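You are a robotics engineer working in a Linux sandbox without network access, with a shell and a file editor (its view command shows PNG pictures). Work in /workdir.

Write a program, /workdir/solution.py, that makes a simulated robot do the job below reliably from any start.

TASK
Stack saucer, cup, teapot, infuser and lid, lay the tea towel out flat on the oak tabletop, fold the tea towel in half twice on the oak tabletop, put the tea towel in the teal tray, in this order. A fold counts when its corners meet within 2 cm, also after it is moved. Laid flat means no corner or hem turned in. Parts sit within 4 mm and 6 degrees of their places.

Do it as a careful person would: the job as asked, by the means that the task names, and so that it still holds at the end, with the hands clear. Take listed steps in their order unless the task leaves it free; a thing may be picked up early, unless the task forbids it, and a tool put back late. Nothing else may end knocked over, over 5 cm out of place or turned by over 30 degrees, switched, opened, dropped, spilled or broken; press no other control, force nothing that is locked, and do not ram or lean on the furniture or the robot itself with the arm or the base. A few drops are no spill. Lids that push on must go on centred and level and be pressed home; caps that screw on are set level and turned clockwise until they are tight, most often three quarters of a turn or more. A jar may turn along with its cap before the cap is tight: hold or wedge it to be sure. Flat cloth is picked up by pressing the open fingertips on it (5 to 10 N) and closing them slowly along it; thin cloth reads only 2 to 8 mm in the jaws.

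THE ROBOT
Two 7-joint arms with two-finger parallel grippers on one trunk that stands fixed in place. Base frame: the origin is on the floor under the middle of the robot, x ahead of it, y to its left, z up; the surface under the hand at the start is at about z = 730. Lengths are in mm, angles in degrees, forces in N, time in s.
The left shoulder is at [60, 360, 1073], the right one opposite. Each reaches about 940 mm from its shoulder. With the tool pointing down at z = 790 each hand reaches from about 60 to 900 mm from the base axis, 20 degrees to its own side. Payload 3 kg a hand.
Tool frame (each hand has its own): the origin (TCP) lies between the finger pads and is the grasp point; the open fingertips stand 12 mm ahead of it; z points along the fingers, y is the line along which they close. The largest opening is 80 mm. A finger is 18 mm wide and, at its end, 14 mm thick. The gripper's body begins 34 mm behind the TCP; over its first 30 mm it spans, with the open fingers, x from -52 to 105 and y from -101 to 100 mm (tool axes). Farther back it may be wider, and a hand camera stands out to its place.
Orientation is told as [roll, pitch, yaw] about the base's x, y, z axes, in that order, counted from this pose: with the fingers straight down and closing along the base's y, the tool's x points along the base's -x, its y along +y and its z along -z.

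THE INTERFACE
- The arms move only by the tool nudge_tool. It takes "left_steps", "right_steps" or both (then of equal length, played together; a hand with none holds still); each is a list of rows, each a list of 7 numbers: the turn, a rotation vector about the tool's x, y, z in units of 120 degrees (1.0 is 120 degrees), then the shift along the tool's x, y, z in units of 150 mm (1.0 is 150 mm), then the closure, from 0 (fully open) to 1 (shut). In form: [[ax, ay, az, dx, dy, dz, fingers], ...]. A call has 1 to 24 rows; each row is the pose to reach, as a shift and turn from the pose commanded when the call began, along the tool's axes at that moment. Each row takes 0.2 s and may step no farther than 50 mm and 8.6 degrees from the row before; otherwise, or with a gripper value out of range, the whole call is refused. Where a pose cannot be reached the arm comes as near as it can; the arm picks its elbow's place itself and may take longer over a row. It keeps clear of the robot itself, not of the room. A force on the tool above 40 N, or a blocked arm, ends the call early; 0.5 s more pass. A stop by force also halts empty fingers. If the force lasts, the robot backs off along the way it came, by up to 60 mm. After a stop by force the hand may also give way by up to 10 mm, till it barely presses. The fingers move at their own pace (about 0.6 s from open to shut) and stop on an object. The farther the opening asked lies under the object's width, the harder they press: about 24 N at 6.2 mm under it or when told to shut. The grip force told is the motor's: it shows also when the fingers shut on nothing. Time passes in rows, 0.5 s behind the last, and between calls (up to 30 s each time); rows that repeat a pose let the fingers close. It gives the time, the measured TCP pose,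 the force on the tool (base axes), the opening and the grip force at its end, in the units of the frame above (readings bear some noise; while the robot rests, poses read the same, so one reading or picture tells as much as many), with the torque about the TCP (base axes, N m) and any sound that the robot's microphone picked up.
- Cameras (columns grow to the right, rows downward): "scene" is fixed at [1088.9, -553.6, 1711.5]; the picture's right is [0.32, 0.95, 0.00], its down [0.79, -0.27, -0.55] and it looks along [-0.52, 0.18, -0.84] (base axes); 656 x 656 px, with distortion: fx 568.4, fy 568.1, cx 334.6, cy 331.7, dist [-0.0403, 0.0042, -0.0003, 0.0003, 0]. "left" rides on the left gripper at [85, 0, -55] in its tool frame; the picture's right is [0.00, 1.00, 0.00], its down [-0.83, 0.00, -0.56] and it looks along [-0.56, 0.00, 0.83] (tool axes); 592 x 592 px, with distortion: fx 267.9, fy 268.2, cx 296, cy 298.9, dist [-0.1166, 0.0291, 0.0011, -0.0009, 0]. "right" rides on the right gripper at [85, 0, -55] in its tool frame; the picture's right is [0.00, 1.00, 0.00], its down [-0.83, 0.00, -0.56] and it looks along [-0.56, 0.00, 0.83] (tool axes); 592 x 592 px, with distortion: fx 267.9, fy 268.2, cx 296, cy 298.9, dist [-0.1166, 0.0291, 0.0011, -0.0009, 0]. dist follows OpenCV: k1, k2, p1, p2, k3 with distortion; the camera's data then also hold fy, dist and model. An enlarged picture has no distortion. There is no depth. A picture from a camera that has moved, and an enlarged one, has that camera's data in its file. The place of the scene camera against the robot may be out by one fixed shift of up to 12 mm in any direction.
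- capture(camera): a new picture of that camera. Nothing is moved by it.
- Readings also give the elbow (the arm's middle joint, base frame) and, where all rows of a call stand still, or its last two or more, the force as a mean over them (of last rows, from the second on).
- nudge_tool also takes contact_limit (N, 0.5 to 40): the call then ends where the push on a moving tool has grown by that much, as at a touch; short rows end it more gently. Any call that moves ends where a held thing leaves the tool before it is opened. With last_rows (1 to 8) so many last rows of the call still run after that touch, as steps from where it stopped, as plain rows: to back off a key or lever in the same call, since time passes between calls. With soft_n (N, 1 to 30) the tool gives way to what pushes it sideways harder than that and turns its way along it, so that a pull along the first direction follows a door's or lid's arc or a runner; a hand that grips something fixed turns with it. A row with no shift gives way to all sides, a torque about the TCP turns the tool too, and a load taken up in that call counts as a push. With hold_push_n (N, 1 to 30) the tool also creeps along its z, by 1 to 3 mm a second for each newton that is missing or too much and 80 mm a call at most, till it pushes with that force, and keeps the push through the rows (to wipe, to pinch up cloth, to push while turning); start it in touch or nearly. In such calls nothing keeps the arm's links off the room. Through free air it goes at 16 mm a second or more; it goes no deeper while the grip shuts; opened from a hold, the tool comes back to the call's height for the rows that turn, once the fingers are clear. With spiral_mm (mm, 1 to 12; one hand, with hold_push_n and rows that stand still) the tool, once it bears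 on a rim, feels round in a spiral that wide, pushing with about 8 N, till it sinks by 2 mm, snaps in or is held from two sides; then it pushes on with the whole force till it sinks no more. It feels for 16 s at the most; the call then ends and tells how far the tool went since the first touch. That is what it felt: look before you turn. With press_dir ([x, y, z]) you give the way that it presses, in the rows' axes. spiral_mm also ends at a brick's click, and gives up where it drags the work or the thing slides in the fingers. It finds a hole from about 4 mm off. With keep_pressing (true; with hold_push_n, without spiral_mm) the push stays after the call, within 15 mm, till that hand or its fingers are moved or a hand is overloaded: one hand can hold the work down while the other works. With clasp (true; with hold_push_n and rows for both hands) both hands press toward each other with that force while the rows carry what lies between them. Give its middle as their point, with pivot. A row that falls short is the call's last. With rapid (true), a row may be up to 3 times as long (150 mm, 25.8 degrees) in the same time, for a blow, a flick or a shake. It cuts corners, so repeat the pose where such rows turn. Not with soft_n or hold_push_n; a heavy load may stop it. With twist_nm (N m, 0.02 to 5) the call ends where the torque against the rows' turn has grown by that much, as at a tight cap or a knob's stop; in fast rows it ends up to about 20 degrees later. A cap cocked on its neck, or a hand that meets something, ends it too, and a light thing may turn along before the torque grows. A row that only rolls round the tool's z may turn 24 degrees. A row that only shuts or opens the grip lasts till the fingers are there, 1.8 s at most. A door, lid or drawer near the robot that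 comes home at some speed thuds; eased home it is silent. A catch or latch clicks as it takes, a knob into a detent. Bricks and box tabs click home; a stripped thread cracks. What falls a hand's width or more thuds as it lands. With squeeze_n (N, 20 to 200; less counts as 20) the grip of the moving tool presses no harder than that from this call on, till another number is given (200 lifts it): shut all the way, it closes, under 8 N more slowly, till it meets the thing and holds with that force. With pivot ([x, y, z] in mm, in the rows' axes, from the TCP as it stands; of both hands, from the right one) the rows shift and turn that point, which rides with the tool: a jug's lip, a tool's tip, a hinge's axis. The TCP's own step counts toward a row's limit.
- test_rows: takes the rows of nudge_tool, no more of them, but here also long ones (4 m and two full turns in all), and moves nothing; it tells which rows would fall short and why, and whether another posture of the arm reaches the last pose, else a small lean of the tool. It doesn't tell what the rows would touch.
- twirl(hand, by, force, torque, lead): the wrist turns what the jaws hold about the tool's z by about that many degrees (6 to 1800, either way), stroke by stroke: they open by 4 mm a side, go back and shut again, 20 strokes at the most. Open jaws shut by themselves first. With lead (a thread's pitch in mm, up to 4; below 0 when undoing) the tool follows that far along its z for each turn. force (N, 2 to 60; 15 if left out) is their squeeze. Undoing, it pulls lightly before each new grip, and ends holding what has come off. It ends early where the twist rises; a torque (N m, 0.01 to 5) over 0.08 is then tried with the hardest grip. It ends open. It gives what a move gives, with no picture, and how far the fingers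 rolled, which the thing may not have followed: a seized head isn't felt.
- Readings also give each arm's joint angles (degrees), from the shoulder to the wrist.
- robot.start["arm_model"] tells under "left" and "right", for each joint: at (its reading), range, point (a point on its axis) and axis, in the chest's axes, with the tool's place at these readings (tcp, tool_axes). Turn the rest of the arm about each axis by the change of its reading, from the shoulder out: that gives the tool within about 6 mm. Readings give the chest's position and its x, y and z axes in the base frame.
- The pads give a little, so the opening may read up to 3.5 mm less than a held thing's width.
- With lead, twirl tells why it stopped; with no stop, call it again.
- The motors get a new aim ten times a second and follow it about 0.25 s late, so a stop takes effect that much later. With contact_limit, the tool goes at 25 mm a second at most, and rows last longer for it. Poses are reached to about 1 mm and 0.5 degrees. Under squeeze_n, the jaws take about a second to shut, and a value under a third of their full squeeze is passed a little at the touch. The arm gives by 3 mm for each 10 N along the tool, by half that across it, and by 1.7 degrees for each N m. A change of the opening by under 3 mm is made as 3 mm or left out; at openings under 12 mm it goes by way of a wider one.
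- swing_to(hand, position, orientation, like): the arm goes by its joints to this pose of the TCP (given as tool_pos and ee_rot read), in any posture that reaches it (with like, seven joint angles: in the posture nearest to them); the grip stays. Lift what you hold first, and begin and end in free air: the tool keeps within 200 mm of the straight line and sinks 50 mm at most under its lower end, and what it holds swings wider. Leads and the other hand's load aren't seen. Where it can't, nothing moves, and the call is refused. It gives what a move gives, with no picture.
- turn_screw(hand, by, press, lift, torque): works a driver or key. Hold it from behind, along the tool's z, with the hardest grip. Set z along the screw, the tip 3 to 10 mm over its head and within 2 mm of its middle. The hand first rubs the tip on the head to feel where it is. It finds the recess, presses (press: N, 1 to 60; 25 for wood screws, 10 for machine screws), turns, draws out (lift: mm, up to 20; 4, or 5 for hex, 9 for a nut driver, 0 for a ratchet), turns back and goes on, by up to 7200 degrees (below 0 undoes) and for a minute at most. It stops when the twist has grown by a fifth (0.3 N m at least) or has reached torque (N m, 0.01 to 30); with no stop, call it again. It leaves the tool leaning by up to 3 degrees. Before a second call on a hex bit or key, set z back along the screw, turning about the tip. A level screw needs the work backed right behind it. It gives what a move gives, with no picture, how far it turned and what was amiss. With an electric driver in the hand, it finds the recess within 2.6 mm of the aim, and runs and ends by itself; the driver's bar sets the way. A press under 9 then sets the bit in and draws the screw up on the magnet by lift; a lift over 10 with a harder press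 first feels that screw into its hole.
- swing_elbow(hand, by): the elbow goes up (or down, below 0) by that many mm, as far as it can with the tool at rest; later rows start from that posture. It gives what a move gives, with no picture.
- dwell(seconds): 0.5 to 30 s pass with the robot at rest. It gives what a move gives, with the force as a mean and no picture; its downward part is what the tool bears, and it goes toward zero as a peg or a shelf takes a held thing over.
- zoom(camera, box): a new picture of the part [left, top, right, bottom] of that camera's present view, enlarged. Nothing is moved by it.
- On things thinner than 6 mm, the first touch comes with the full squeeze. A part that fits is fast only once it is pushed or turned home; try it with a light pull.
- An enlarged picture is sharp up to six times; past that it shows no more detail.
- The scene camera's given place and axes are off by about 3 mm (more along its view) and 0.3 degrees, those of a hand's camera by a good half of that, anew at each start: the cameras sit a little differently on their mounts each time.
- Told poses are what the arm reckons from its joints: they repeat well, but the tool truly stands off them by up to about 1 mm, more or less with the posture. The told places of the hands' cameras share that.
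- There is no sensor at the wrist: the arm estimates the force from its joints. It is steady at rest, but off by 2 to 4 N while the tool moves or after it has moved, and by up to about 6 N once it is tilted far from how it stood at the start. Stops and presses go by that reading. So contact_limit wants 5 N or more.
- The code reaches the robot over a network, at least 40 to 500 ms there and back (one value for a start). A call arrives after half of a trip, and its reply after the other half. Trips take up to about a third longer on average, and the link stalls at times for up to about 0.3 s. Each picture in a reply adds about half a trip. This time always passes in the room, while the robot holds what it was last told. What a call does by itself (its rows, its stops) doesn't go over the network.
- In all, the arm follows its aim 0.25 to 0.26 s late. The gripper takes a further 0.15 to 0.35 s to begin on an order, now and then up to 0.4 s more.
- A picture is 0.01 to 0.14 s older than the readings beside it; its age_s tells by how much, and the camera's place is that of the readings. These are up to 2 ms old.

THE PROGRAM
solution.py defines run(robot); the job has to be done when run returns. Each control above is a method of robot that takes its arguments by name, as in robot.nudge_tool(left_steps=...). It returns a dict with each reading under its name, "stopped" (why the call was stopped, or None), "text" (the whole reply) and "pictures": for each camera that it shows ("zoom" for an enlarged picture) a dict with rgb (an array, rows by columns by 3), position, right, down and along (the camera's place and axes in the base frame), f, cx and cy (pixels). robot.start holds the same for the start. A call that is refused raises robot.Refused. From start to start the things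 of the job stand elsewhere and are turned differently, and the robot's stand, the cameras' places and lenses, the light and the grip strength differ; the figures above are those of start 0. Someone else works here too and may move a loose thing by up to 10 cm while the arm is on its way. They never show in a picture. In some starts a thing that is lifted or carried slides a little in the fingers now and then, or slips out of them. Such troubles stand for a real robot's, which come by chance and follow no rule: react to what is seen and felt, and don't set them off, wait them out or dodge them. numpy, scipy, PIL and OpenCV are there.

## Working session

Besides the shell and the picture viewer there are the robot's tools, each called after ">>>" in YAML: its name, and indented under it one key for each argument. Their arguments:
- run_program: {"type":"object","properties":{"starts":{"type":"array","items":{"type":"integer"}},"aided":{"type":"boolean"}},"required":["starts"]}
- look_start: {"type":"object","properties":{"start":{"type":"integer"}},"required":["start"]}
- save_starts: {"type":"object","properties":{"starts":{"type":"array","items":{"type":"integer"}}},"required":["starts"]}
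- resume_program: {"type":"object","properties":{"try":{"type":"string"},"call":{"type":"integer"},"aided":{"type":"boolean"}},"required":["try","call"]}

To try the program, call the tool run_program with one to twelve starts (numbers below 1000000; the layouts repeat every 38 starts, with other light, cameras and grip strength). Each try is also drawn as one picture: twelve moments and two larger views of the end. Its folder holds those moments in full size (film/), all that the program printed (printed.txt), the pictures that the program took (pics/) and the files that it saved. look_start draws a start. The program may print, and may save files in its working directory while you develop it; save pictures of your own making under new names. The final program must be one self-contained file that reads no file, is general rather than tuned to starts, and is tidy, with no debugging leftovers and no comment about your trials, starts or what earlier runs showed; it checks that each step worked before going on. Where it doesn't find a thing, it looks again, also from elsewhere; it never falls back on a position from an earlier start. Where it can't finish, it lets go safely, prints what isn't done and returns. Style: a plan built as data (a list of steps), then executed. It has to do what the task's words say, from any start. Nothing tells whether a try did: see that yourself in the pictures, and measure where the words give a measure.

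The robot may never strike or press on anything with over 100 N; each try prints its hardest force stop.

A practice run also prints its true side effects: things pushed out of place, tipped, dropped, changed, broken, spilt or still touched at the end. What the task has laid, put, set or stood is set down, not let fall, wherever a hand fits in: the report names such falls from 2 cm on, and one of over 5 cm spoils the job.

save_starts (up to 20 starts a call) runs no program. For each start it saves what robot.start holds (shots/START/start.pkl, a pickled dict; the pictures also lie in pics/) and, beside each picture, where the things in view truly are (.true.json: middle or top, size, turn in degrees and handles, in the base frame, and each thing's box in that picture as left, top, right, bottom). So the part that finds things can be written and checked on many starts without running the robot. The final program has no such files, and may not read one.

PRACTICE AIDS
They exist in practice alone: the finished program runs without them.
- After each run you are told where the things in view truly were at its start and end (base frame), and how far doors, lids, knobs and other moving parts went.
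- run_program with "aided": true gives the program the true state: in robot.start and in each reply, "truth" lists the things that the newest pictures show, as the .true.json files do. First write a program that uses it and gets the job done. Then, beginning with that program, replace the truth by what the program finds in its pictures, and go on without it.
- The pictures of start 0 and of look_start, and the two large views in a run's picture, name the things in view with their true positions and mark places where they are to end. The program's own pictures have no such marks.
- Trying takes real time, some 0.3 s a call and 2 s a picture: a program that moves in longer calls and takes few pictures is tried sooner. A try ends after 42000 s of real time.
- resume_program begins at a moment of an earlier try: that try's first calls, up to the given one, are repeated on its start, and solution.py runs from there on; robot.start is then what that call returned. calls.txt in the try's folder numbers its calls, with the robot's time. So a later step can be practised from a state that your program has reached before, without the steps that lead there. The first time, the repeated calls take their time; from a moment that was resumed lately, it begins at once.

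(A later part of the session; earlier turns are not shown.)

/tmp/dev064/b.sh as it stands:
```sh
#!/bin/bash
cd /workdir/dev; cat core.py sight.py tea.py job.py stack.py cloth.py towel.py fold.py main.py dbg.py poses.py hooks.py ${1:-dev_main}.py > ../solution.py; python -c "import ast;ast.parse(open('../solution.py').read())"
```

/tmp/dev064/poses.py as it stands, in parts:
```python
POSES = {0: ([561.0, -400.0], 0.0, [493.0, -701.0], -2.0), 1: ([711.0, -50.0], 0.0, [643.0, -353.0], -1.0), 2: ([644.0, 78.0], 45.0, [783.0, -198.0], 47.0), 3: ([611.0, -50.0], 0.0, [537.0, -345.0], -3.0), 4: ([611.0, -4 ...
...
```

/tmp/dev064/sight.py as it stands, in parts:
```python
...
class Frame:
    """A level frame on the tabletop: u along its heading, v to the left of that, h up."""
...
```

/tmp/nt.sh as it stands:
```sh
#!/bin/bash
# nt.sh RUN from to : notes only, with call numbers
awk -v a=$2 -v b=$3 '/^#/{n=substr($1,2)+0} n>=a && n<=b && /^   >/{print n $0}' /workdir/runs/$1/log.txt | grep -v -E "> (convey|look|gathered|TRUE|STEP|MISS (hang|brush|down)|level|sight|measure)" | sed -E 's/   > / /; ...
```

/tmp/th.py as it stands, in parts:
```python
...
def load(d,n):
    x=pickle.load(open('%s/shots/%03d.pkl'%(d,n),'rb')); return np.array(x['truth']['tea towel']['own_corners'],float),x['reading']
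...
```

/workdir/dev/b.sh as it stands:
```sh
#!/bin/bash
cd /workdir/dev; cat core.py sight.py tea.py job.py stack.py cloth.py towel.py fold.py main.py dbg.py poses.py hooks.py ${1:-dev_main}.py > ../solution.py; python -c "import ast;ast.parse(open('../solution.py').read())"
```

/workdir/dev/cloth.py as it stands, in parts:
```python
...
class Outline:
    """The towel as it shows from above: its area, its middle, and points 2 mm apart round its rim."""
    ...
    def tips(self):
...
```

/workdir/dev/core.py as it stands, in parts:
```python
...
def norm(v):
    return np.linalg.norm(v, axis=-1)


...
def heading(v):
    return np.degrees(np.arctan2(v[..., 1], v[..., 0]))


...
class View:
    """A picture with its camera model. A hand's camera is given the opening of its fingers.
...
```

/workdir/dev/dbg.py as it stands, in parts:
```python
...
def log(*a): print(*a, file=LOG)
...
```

```bash
cd /workdir; cat /tmp/tp.py; cat /tmp/off.py; cat /tmp/sub.py
```

```text
# top views at 'tips' notes with true corners and the pinch: tp.py RUN cols size [starts]
import sys,re,glob,pickle,cv2,numpy as np
exec(open('/tmp/off.py').read().split('class R')[0])
run,cols,size=sys.argv[1],int(sys.argv[2]),int(sys.argv[3]); want=sys.argv[4].split(','); ims=[]
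for d in sorted(glob.glob('/workdir/runs/%s_start*'%run)):
    s=int(d.split('start')[1]); L=open(d+'/log.txt').read().split('\n'); n=0
    for i,l in enumerate(L):
        if l.startswith('#'): n=int(l.split()[0][1:])
        if not l.startswith('   > tips'): continue
        res='?'; pin=None
        for k in L[i+1:]:
            if k.startswith('   > reach') and pin is None: m=re.search(r'\(\((.) (\[.*?\]) (\S+)',k); pin=(eval(m[2]),float(m[3]))
            if 'FAILED' in k: res='noshow' if 'show' in k else 'other'; break
            if k.startswith('   > tips'): res='again'; break
            if k.startswith('   > share'): w=float(k.split()[2]); res='ok' if w>235 else 'twist' if w>100 else 'bad'; break
        if res not in want: continue
        x=pickle.load(open('%s/shots/%03d.pkl'%(d,n),'rb')); v=View(dict(x['pic'],rgb=cv2.imread('%s/shots/%03d.png'%(d,n))))
        c,a=POSES[s%38][:2]; T=Frame((*c,0),a); C=np.array(x['truth']['tea towel']['own_corners'],float); F=Frame(C.mean(0),a)
        g=F.grid(240.,240.,480./size,4.); im,_=v.sample(v.rgb,g); im=np.ascontiguousarray(im[::-1,::-1])[:size,:size].copy()
        px=lambda p:tuple(int(t) for t in (size/2-F.local(p)[1]*size/480,size/2-F.local(p)[0]*size/480))
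        for j in range(4): cv2.putText(im,str(j),(px(C[j])[0]-4,px(C[j])[1]+4),0,0.45,(255,0,0),1)
        if pin:
            p=T.at(*pin[0]); e=bearing(a+pin[1]+90)*35; cv2.line(im,px(p-e),px(p+e),(0,0,255),1)
        cv2.putText(im,'%d:%d %s'%(s,n,res),(4,14),0,0.45,(0,0,255),1); ims.append(im)
print(len(ims)); ims=ims[:int(sys.argv[5])] if len(sys.argv)>5 else ims
ims+=[np.zeros_like(ims[0])]*(-len(ims)%cols)
cv2.imwrite('/workdir/view/a.png',np.vstack([np.hstack(ims[i:i+cols]) for i in range(0,len(ims),cols)]))
import sys, pickle, numpy as np
G={'__name__':'sol'}; exec(compile(open('/workdir/solution.py').read(),'solution.py','exec'),G); globals().update({k:v for k,v in G.items() if not k.startswith('__')})
class R:
    class Refused(Exception): pass
    start=pickle.load(open('/workdir/shots/4/start.pkl','rb'))
def mk(n):
    G['START']=n; job=Job(R()); G['setup'](job); G['JOB'][:]=[job]
    for h in HANDS:
        a=50. if h=='left' else -50.; job.rig.aim[h]=(at_height(SHOULDER[h]+bearing(a)*350,1090.),tool_axes(a))
    return job
def sub(f, old, new):
    s=open('/workdir/dev/'+f).read(); assert s.count(old)==1,(f,old,s.count(old)); open('/workdir/dev/'+f,'w').write(s.replace(old,new))
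def cut(f, a, b, new):
    s=open('/workdir/dev/'+f).read(); i=s.index(a); j=s.index(b,i) if b else len(s); open('/workdir/dev/'+f,'w').write(s[:i]+new+s[j:])
```

```bash
cd /workdir; cp -r dev /tmp/dev069; mkdir -p dev/b069; cp dev/{core,sight,tea,job,stack,cloth,towel,fold,main}.py dev/b069/; bash dev/b.sh; cat > /tmp/ex.py <<'EOF'
import sys,re,glob,pickle,cv2,numpy as np
exec(open('/tmp/off.py').read().split('class R')[0])
def freeness(o,p):
    rim=o.rim; n=len(rim); i=np.argmin(norm(rim-p))
    ahead, behind = np.roll(rim, -9, 0) - rim, np.roll(rim, 9, 0) - rim
    ang=(heading(behind)-heading(ahead))%360
    notch=(ang==ndimage.maximum_filter1d(ang,21,mode='wrap'))&(ang>205)
    return min([999]+list(norm(rim[notch]-p)))
for d in sorted(sum([glob.glob('/workdir/runs/%s_start*'%r) for r in sys.argv[1:]],[])):
    s=int(d.split('start')[1]); L=open(d+'/log.txt').read().split('\n'); n=0
    for i,l in enumerate(L):
        if l.startswith('#'): n=int(l.split()[0][1:])
        if l.startswith('   > crown') and 'cost' not in l: keeper=l.split()[-2]
        if not l.startswith('   > tips'): continue
        res='?'
        for k in L[i+1:]:
            if 'FAILED' in k: res='noshow' if 'show' in k else 'other'; break
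            if k.startswith('   > tips'): res='again'; break
            if k.startswith('   > share'): w=float(k.split()[2]); res='ok' if w>235 else 'twist' if w>100 else 'bad'; break
        x=pickle.load(open('%s/shots/%03d.pkl'%(d,n),'rb')); v=View(dict(x['pic'],rgb=cv2.imread('%s/shots/%03d.png'%(d,n))[...,::-1]),80.)
        if x['cast'] is not None: v.tones-=x['cast']
        c,a=POSES[s%38][:2]; T=Frame((*c,0),a); C=np.array(x['truth']['tea towel']['own_corners'],float)
        H=np.array(x['reading'][keeper+'_tool_pos']); k=np.argmin(norm(C-H)); S={0:1,1:0,2:3,3:2}[k]; Lg={0:3,3:0,1:2,2:1}[k]
        try: o=Outline([v],T); tips=o.tips()
        except Exception as e: print(s,n,res,e); continue
        out=[]
        for j in (S,Lg):
            t=min(tips,key=lambda t:norm((t.point-C[j])[:2])); e=norm((t.point-C[j])[:2])
            out.append('e%3d a%3d free%3d z%2d d%3d'%(e,t.angle,freeness(o,t.point),C[j,2]-730,norm((t.point-H)[:2])))
        print(s,'%3d'%n,'%-6s'%res,keeper[0],'k%d'%norm(C[k]-H),' S:',out[0],' L:',out[1])
EOF
python - <<'EOF'
import pickle,glob,numpy as np
x=pickle.load(open('/workdir/runs/069_start577/shots/308.pkl','rb'))
EOF
grep -m1 -E "> flat" runs/069_start577/log.txt | cut -c1-260; python /tmp/ex.py 069
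```

```text
   > flat [-78.2, -41.3, 0.0] -1.34 [396.8, 273.8] [6.2, 1.0, 5.8, 2.4] 3.94 [6.7, 2.7, 4.2, 1.2] TRUE[[121,92,11],[116,-183,1],[-278,-168,2],[-273,104,1]] 1.0
570 164 again  l k20  S: e  5 a 94 free136 z 1 d183  L: e  6 a 91 free109 z 1 d326
570 178 ok     l k21  S: e  3 a 93 free148 z 1 d186  L: e  5 a 94 free103 z 1 d326
570 265 bad    l k22  S: e  4 a101 free 73 z 4 d215  L: e124 a101 free 73 z 1 d215
570 383 twist  l k26  S: e  6 a102 free111 z 8 d218  L: e  8 a 99 free 75 z 1 d337
570 506 ok     l k21  S: e  5 a 97 free 80 z 4 d226  L: e 26 a130 free100 z 1 d343
570 615 twist  l k28  S: e  6 a100 free 99 z 4 d185  L: e163 a100 free 99 z 1 d185
570 744 ok     l k24  S: e  5 a101 free 91 z 4 d218  L: e 22 a126 free 81 z 1 d321
571 192 ok     l k23  S: e  2 a 94 free156 z 1 d225  L: e 23 a 87 free 36 z38 d322
571 692 ok     l k26  S: e  1 a 96 free125 z 1 d209  L: e  9 a 95 free 70 z21 d300
572 190 bad    l k20  S: e  6 a 94 free 53 z 1 d198  L: e  5 a 97 free135 z 2 d349
572 264 ok     l k22  S: e  3 a 95 free140 z 1 d225  L: e  2 a 96 free 77 z 1 d333
572 414 ok     r k20  S: e  1 a 95 free 93 z 2 d221  L: e  1 a100 free 91 z 1 d324
572 520 twist  r k17  S: e  0 a 98 free 98 z 1 d217  L: e  0 a101 free 96 z 1 d349
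572 640 again  r k22  S: e  2 a 96 free 40 z 1 d240  L: e  0 a 95 free 96 z 2 d341
572 654 bad    r k22  S: e  2 a 85 free 41 z 1 d233  L: e  2 a 92 free 97 z 2 d334
573 212 other  l k20  S: e  2 a 96 free157 z 4 d206  L: e  1 a 94 free 36 z 1 d300
573 255 noshow l k17  S: e 87 a 80 free179 z 3 d306  L: e  3 a 33 free188 z 6 d329
573 303 ok     r k22  S: e  1 a 95 free136 z 1 d227  L: e  3 a103 free 36 z 8 d278
573 523 twist  l k23  S: e  0 a 95 free109 z 6 d230  L: e  0 a 99 free 78 z 1 d333
573 755 ok     l k17  S: e  0 a102 free112 z 8 d219  L: e  1 a101 free 74 z 1 d330
574 258 ok     l k19  S: e  4 a 94 free122 z 1 d187  L: e  3 a 91 free112 z 1 d325
574 364 ok     l k23  S: e  2 a 94 free128 z 1 d195  L: e  2 a 94 free 91 z 1 d292
574 429 ok     l k24  S: e  2 a 96 free112 z 1 d180  L: e 20 a128 free 77 z 1 d294
574 511 again  l k27  S: e  3 a 98 free 48 z 5 d171  L: e  4 a 98 free161 z 4 d330
574 525 bad    l k26  S: e  3 a 99 free 46 z 5 d170  L: e  4 a 98 free163 z 4 d329
574 631 ok     l k19  S: e  2 a100 free122 z 5 d198  L: e  1 a102 free112 z 1 d322
574 699 again  l k26  S: e  3 a 99 free 44 z 1 d169  L: e 29 a 96 free128 z 8 d309
574 714 bad    l k26  S: e  2 a102 free 40 z 1 d166  L: e 29 a 97 free128 z 8 d302
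574 780 noshow l k26  S: e 97 a135 free 30 z 1 d243  L: e  1 a 98 free210 z 1 d323
575 184 bad    l k25  S: e  0 a 96 free 38 z 2 d203  L: e  2 a 91 free113 z 2 d314
575 274 ok     l k28  S: e  5 a 97 free 61 z 3 d182  L: e  4 a 97 free123 z 1 d323
575 397 twist  l k21  S: e  0 a100 free 36 z 5 d181  L: e 15 a133 free132 z22 d325
575 516 ok     l k21  S: e  1 a 99 free 96 z 3 d193  L: e 23 a130 free 80 z17 d302
575 610 ok     l k24  S: e  0 a100 free 84 z 5 d174  L: e 21 a130 free 66 z15 d267
575 742 ok     l k24  S: e  0 a 91 free 66 z 3 d207  L: e  2 a 94 free118 z10 d338
577 203 noshow l k20  S: e166 a 74 free 18 z 4 d  2  L: e 18 a 99 free 34 z30 d352
577 231 ok     l k19  S: e  3 a100 free156 z 1 d224  L: e 19 a 96 free 48 z29 d311
577 399 ok     l k12  S: e  2 a100 free 82 z11 d205  L: e 14 a 81 free 36 z36 d340
577 670 ok     l k16  S: e  1 a 98 free 94 z 1 d217  L: e 21 a 91 free118 z36 d357
578 205 again  l k24  S: e  1 a 93 free 44 z 1 d195  L: e  3 a 92 free123 z 1 d329
578 219 bad    l k24  S: e  0 a100 free 42 z 1 d196  L: e  4 a 94 free123 z 1 d329
578 284 twist  l k24  S: e  2 a 94 free149 z 2 d238  L: e 22 a 65 free 84 z34 d364
578 338 other  l k22  S: e  3 a 97 free120 z 1 d210  L: e  2 a 94 free 73 z 1 d316
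578 456 other  l k21  S: e  4 a102 free147 z 7 d197  L: e104 a102 free147 z 8 d197
578 523 twist  l k21  S: e  1 a100 free 64 z 1 d211  L: e  2 a 99 free104 z 1 d331
578 766 ok     l k34  S: e  3 a 98 free 67 z12 d187  L: e  3 a 95 free128 z 1 d287
578 844 noshow l k22  S: e 27 a131 free 68 z 3 d192  L: e  7 a 92 free 49 z11 d317
578 870 noshow l k19  S: e 17 a133 free111 z27 d184  L: e 16 a 95 free 30 z23 d328
578 945 ok     l k32  S: e  3 a109 free155 z 1 d214  L: e 10 a101 free 14 z28 d278
579 169 ok     r k22  S: e  2 a 91 free115 z 1 d209  L: e 31 a124 free 23 z 5 d340
579 344 twist  l k17  S: e  2 a 98 free202 z 3 d214  L: e230 a 98 free202 z33 d214
579 479 ok     l k22  S: e  4 a 98 free157 z 1 d215  L: e  3 a109 free 54 z 3 d334
579 718 ok     l k23  S: e  3 a100 free112 z 3 d217  L: e  4 a104 free 76 z 3 d333
579 906 twist  l k28  S: e  5 a100 free133 z 3 d196  L: e  5 a106 free 94 z 6 d349
582 227 bad    l k24  S: e  7 a 93 free 56 z 1 d175  L: e  6 a 98 free141 z 1 d329
582 295 noshow l k18  S: e150 a128 free 58 z 1 d185  L: e  3 a100 free140 z 1 d328
582 345 ok     r k13  S: e  3 a 96 free264 z 1 d220  L: e 33 a 92 free 63 z15 d359
582 547 noshow l k23  S: e143 a136 free 29 z 1 d 10  L: e  5 a101 free 61 z 6 d342
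582 591 ok     l k23  S: e  3 a 98 free122 z 1 d197  L: e 30 a 30 free 21 z 1 d326
582 742 noshow l k24  S: e170 a128 free 38 z 1 d 15  L: e  5 a101 free120 z 1 d336
582 768 again  l k21  S: e  2 a100 free 45 z 5 d169  L: e  3 a 99 free163 z 1 d344
582 782 again  l k22  S: e  4 a 98 free 49 z 5 d164  L: e  3 a101 free158 z 1 d335
582 796 other  l k21  S: e  5 a 97 free 51 z 4 d164  L: e  2 a102 free163 z 2 d335
596 184 again  l k19  S: e  4 a 93 free 47 z 1 d164  L: e  4 a 91 free 99 z 3 d295
596 198 bad    l k19  S: e  3 a 97 free 49 z 1 d162  L: e  1 a 90 free 77 z 3 d297
596 256 again  r k42  S: e  6 a 88 free 42 z11 d161  L: e  1 a105 free156 z 4 d294
596 268 again  r k44  S: e  5 a 49 free 33 z 4 d186  L: e  3 a103 free131 z 4 d363
596 279 other  r k44  S: e 11 a136 free 20 z 1 d185  L: e  6 a104 free129 z 4 d369
596 309 again  l k23  S: e  3 a101 free123 z 3 d189  L: e  4 a 93 free104 z 5 d307
596 325 again  l k22  S: e  5 a101 free121 z 3 d197  L: e  4 a 91 free109 z 5 d327
596 343 other  l k22  S: e  3 a101 free123 z 3 d199  L: e  3 a 93 free103 z 5 d325
596 384 again  r k21  S: e  2 a 93 free189 z 4 d212  L: e  3 a107 free 35 z 3 d260
596 396 ok     r k22  S: e  4 a 96 free190 z 4 d197  L: e  7 a110 free 32 z 3 d297
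596 646 again  l k19  S: e  4 a102 free146 z 2 d161  L: e  4 a105 free 30 z 2 d268
596 665 again  l k19  S: e  1 a100 free147 z 2 d199  L: e  2 a106 free 33 z 2 d313
596 684 other  l k19  S: e  4 a 97 free 97 z 1 d200  L: e  5 a107 free 30 z 2 d314
596 742 noshow r k28  S: e120 a109 free  8 z 2 d200  L: e  2 a103 free151 z 5 d342
596 772 ok     l k21  S: e  4 a103 free132 z 6 d190  L: e  3 a 98 free 95 z 1 d317
602 184 bad    l k23  S: e  3 a 95 free 81 z 1 d151  L: e  3 a 93 free136 z 1 d315
602 253 noshow l k24  S: e149 a127 free 42 z 1 d 25  L: e  4 a115 free 22 z 1 d321
602 330 noshow l k15  S: e  0 a101 free 72 z 1 d 98  L: e  2 a 96 free 64 z 1 d274
602 418 noshow l k20  S: e  1 a101 free 45 z 1 d119  L: e111 a 76 free 20 z24 d390
602 500 noshow l k25  S: e137 a 21 free 23 z 6 d119  L: e  3 a 95 free173 z 1 d302
602 576 noshow l k25  S: e116 a116 free 25 z 1 d 50  L: e  4 a 96 free125 z 1 d310
```

```bash
cd /workdir; python /tmp/tp.py 069 5 270 noshow 15; /tmp/nt.sh 069_start596 300 357 200 | grep -v convey
```

```text
14
300 crown cost (0 21) (left right) 1.00
300 choose hang the towel by its  0 25 0 ((l [159,185,62] -89) (r [160,-265,62] 90))
303 stretch 468 TRUE[[-120,-136,137],[-111,-298,243],[-108,51,94],[-91,213,288]] 0.26
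303 crown l:c3@22 r:c1@43 sides[193,379,253,381] left -1.0
309 tips [2,65,0] (([59,-100] 93) ([253,-142] 106) ([280,-112] 111) ([253,-55] 134) ([140,181] 2) ([163,154] 70) ([149,216] 117) ([-9,105] 99)) TRUE[[54,-100,5],[254,-146,1],[-13,105,3],[164,209,77]] 
319 choose make room at the towel 10 inf 0 ((l [160,210,62] -84))
325 tips [-9,105,2] (([59,-100] 93) ([253,-141] 110) ([280,-112] 108) ([249,-47] 116) ([234,-20] 127) ([179,172] 101) ([118,192] 94) ([-9,105] 99)) TRUE[[54,-100,5],[254,-146,1],[-13,105,3],[162,229,7
337 choose make room at the towel 7 inf 0 ((l [160,210,62] -84))
343 tips [-9,105,2] (([-8,105] 100) ([58,-99] 92) ([258,-138] 109) ([279,-115] 108) ([249,-48] 119) ([234,-22] 124) ([179,174] 100) ([118,193] 93)) TRUE[[54,-100,5],[254,-146,1],[-13,105,3],[162,229,7
355 choose make room at the towel 7 inf 0 ((l [160,210,62] -84))
357 FAILED  the towel's next corner was not gripped 560.20
357 station left 0 4 [-80,-20,345]
```

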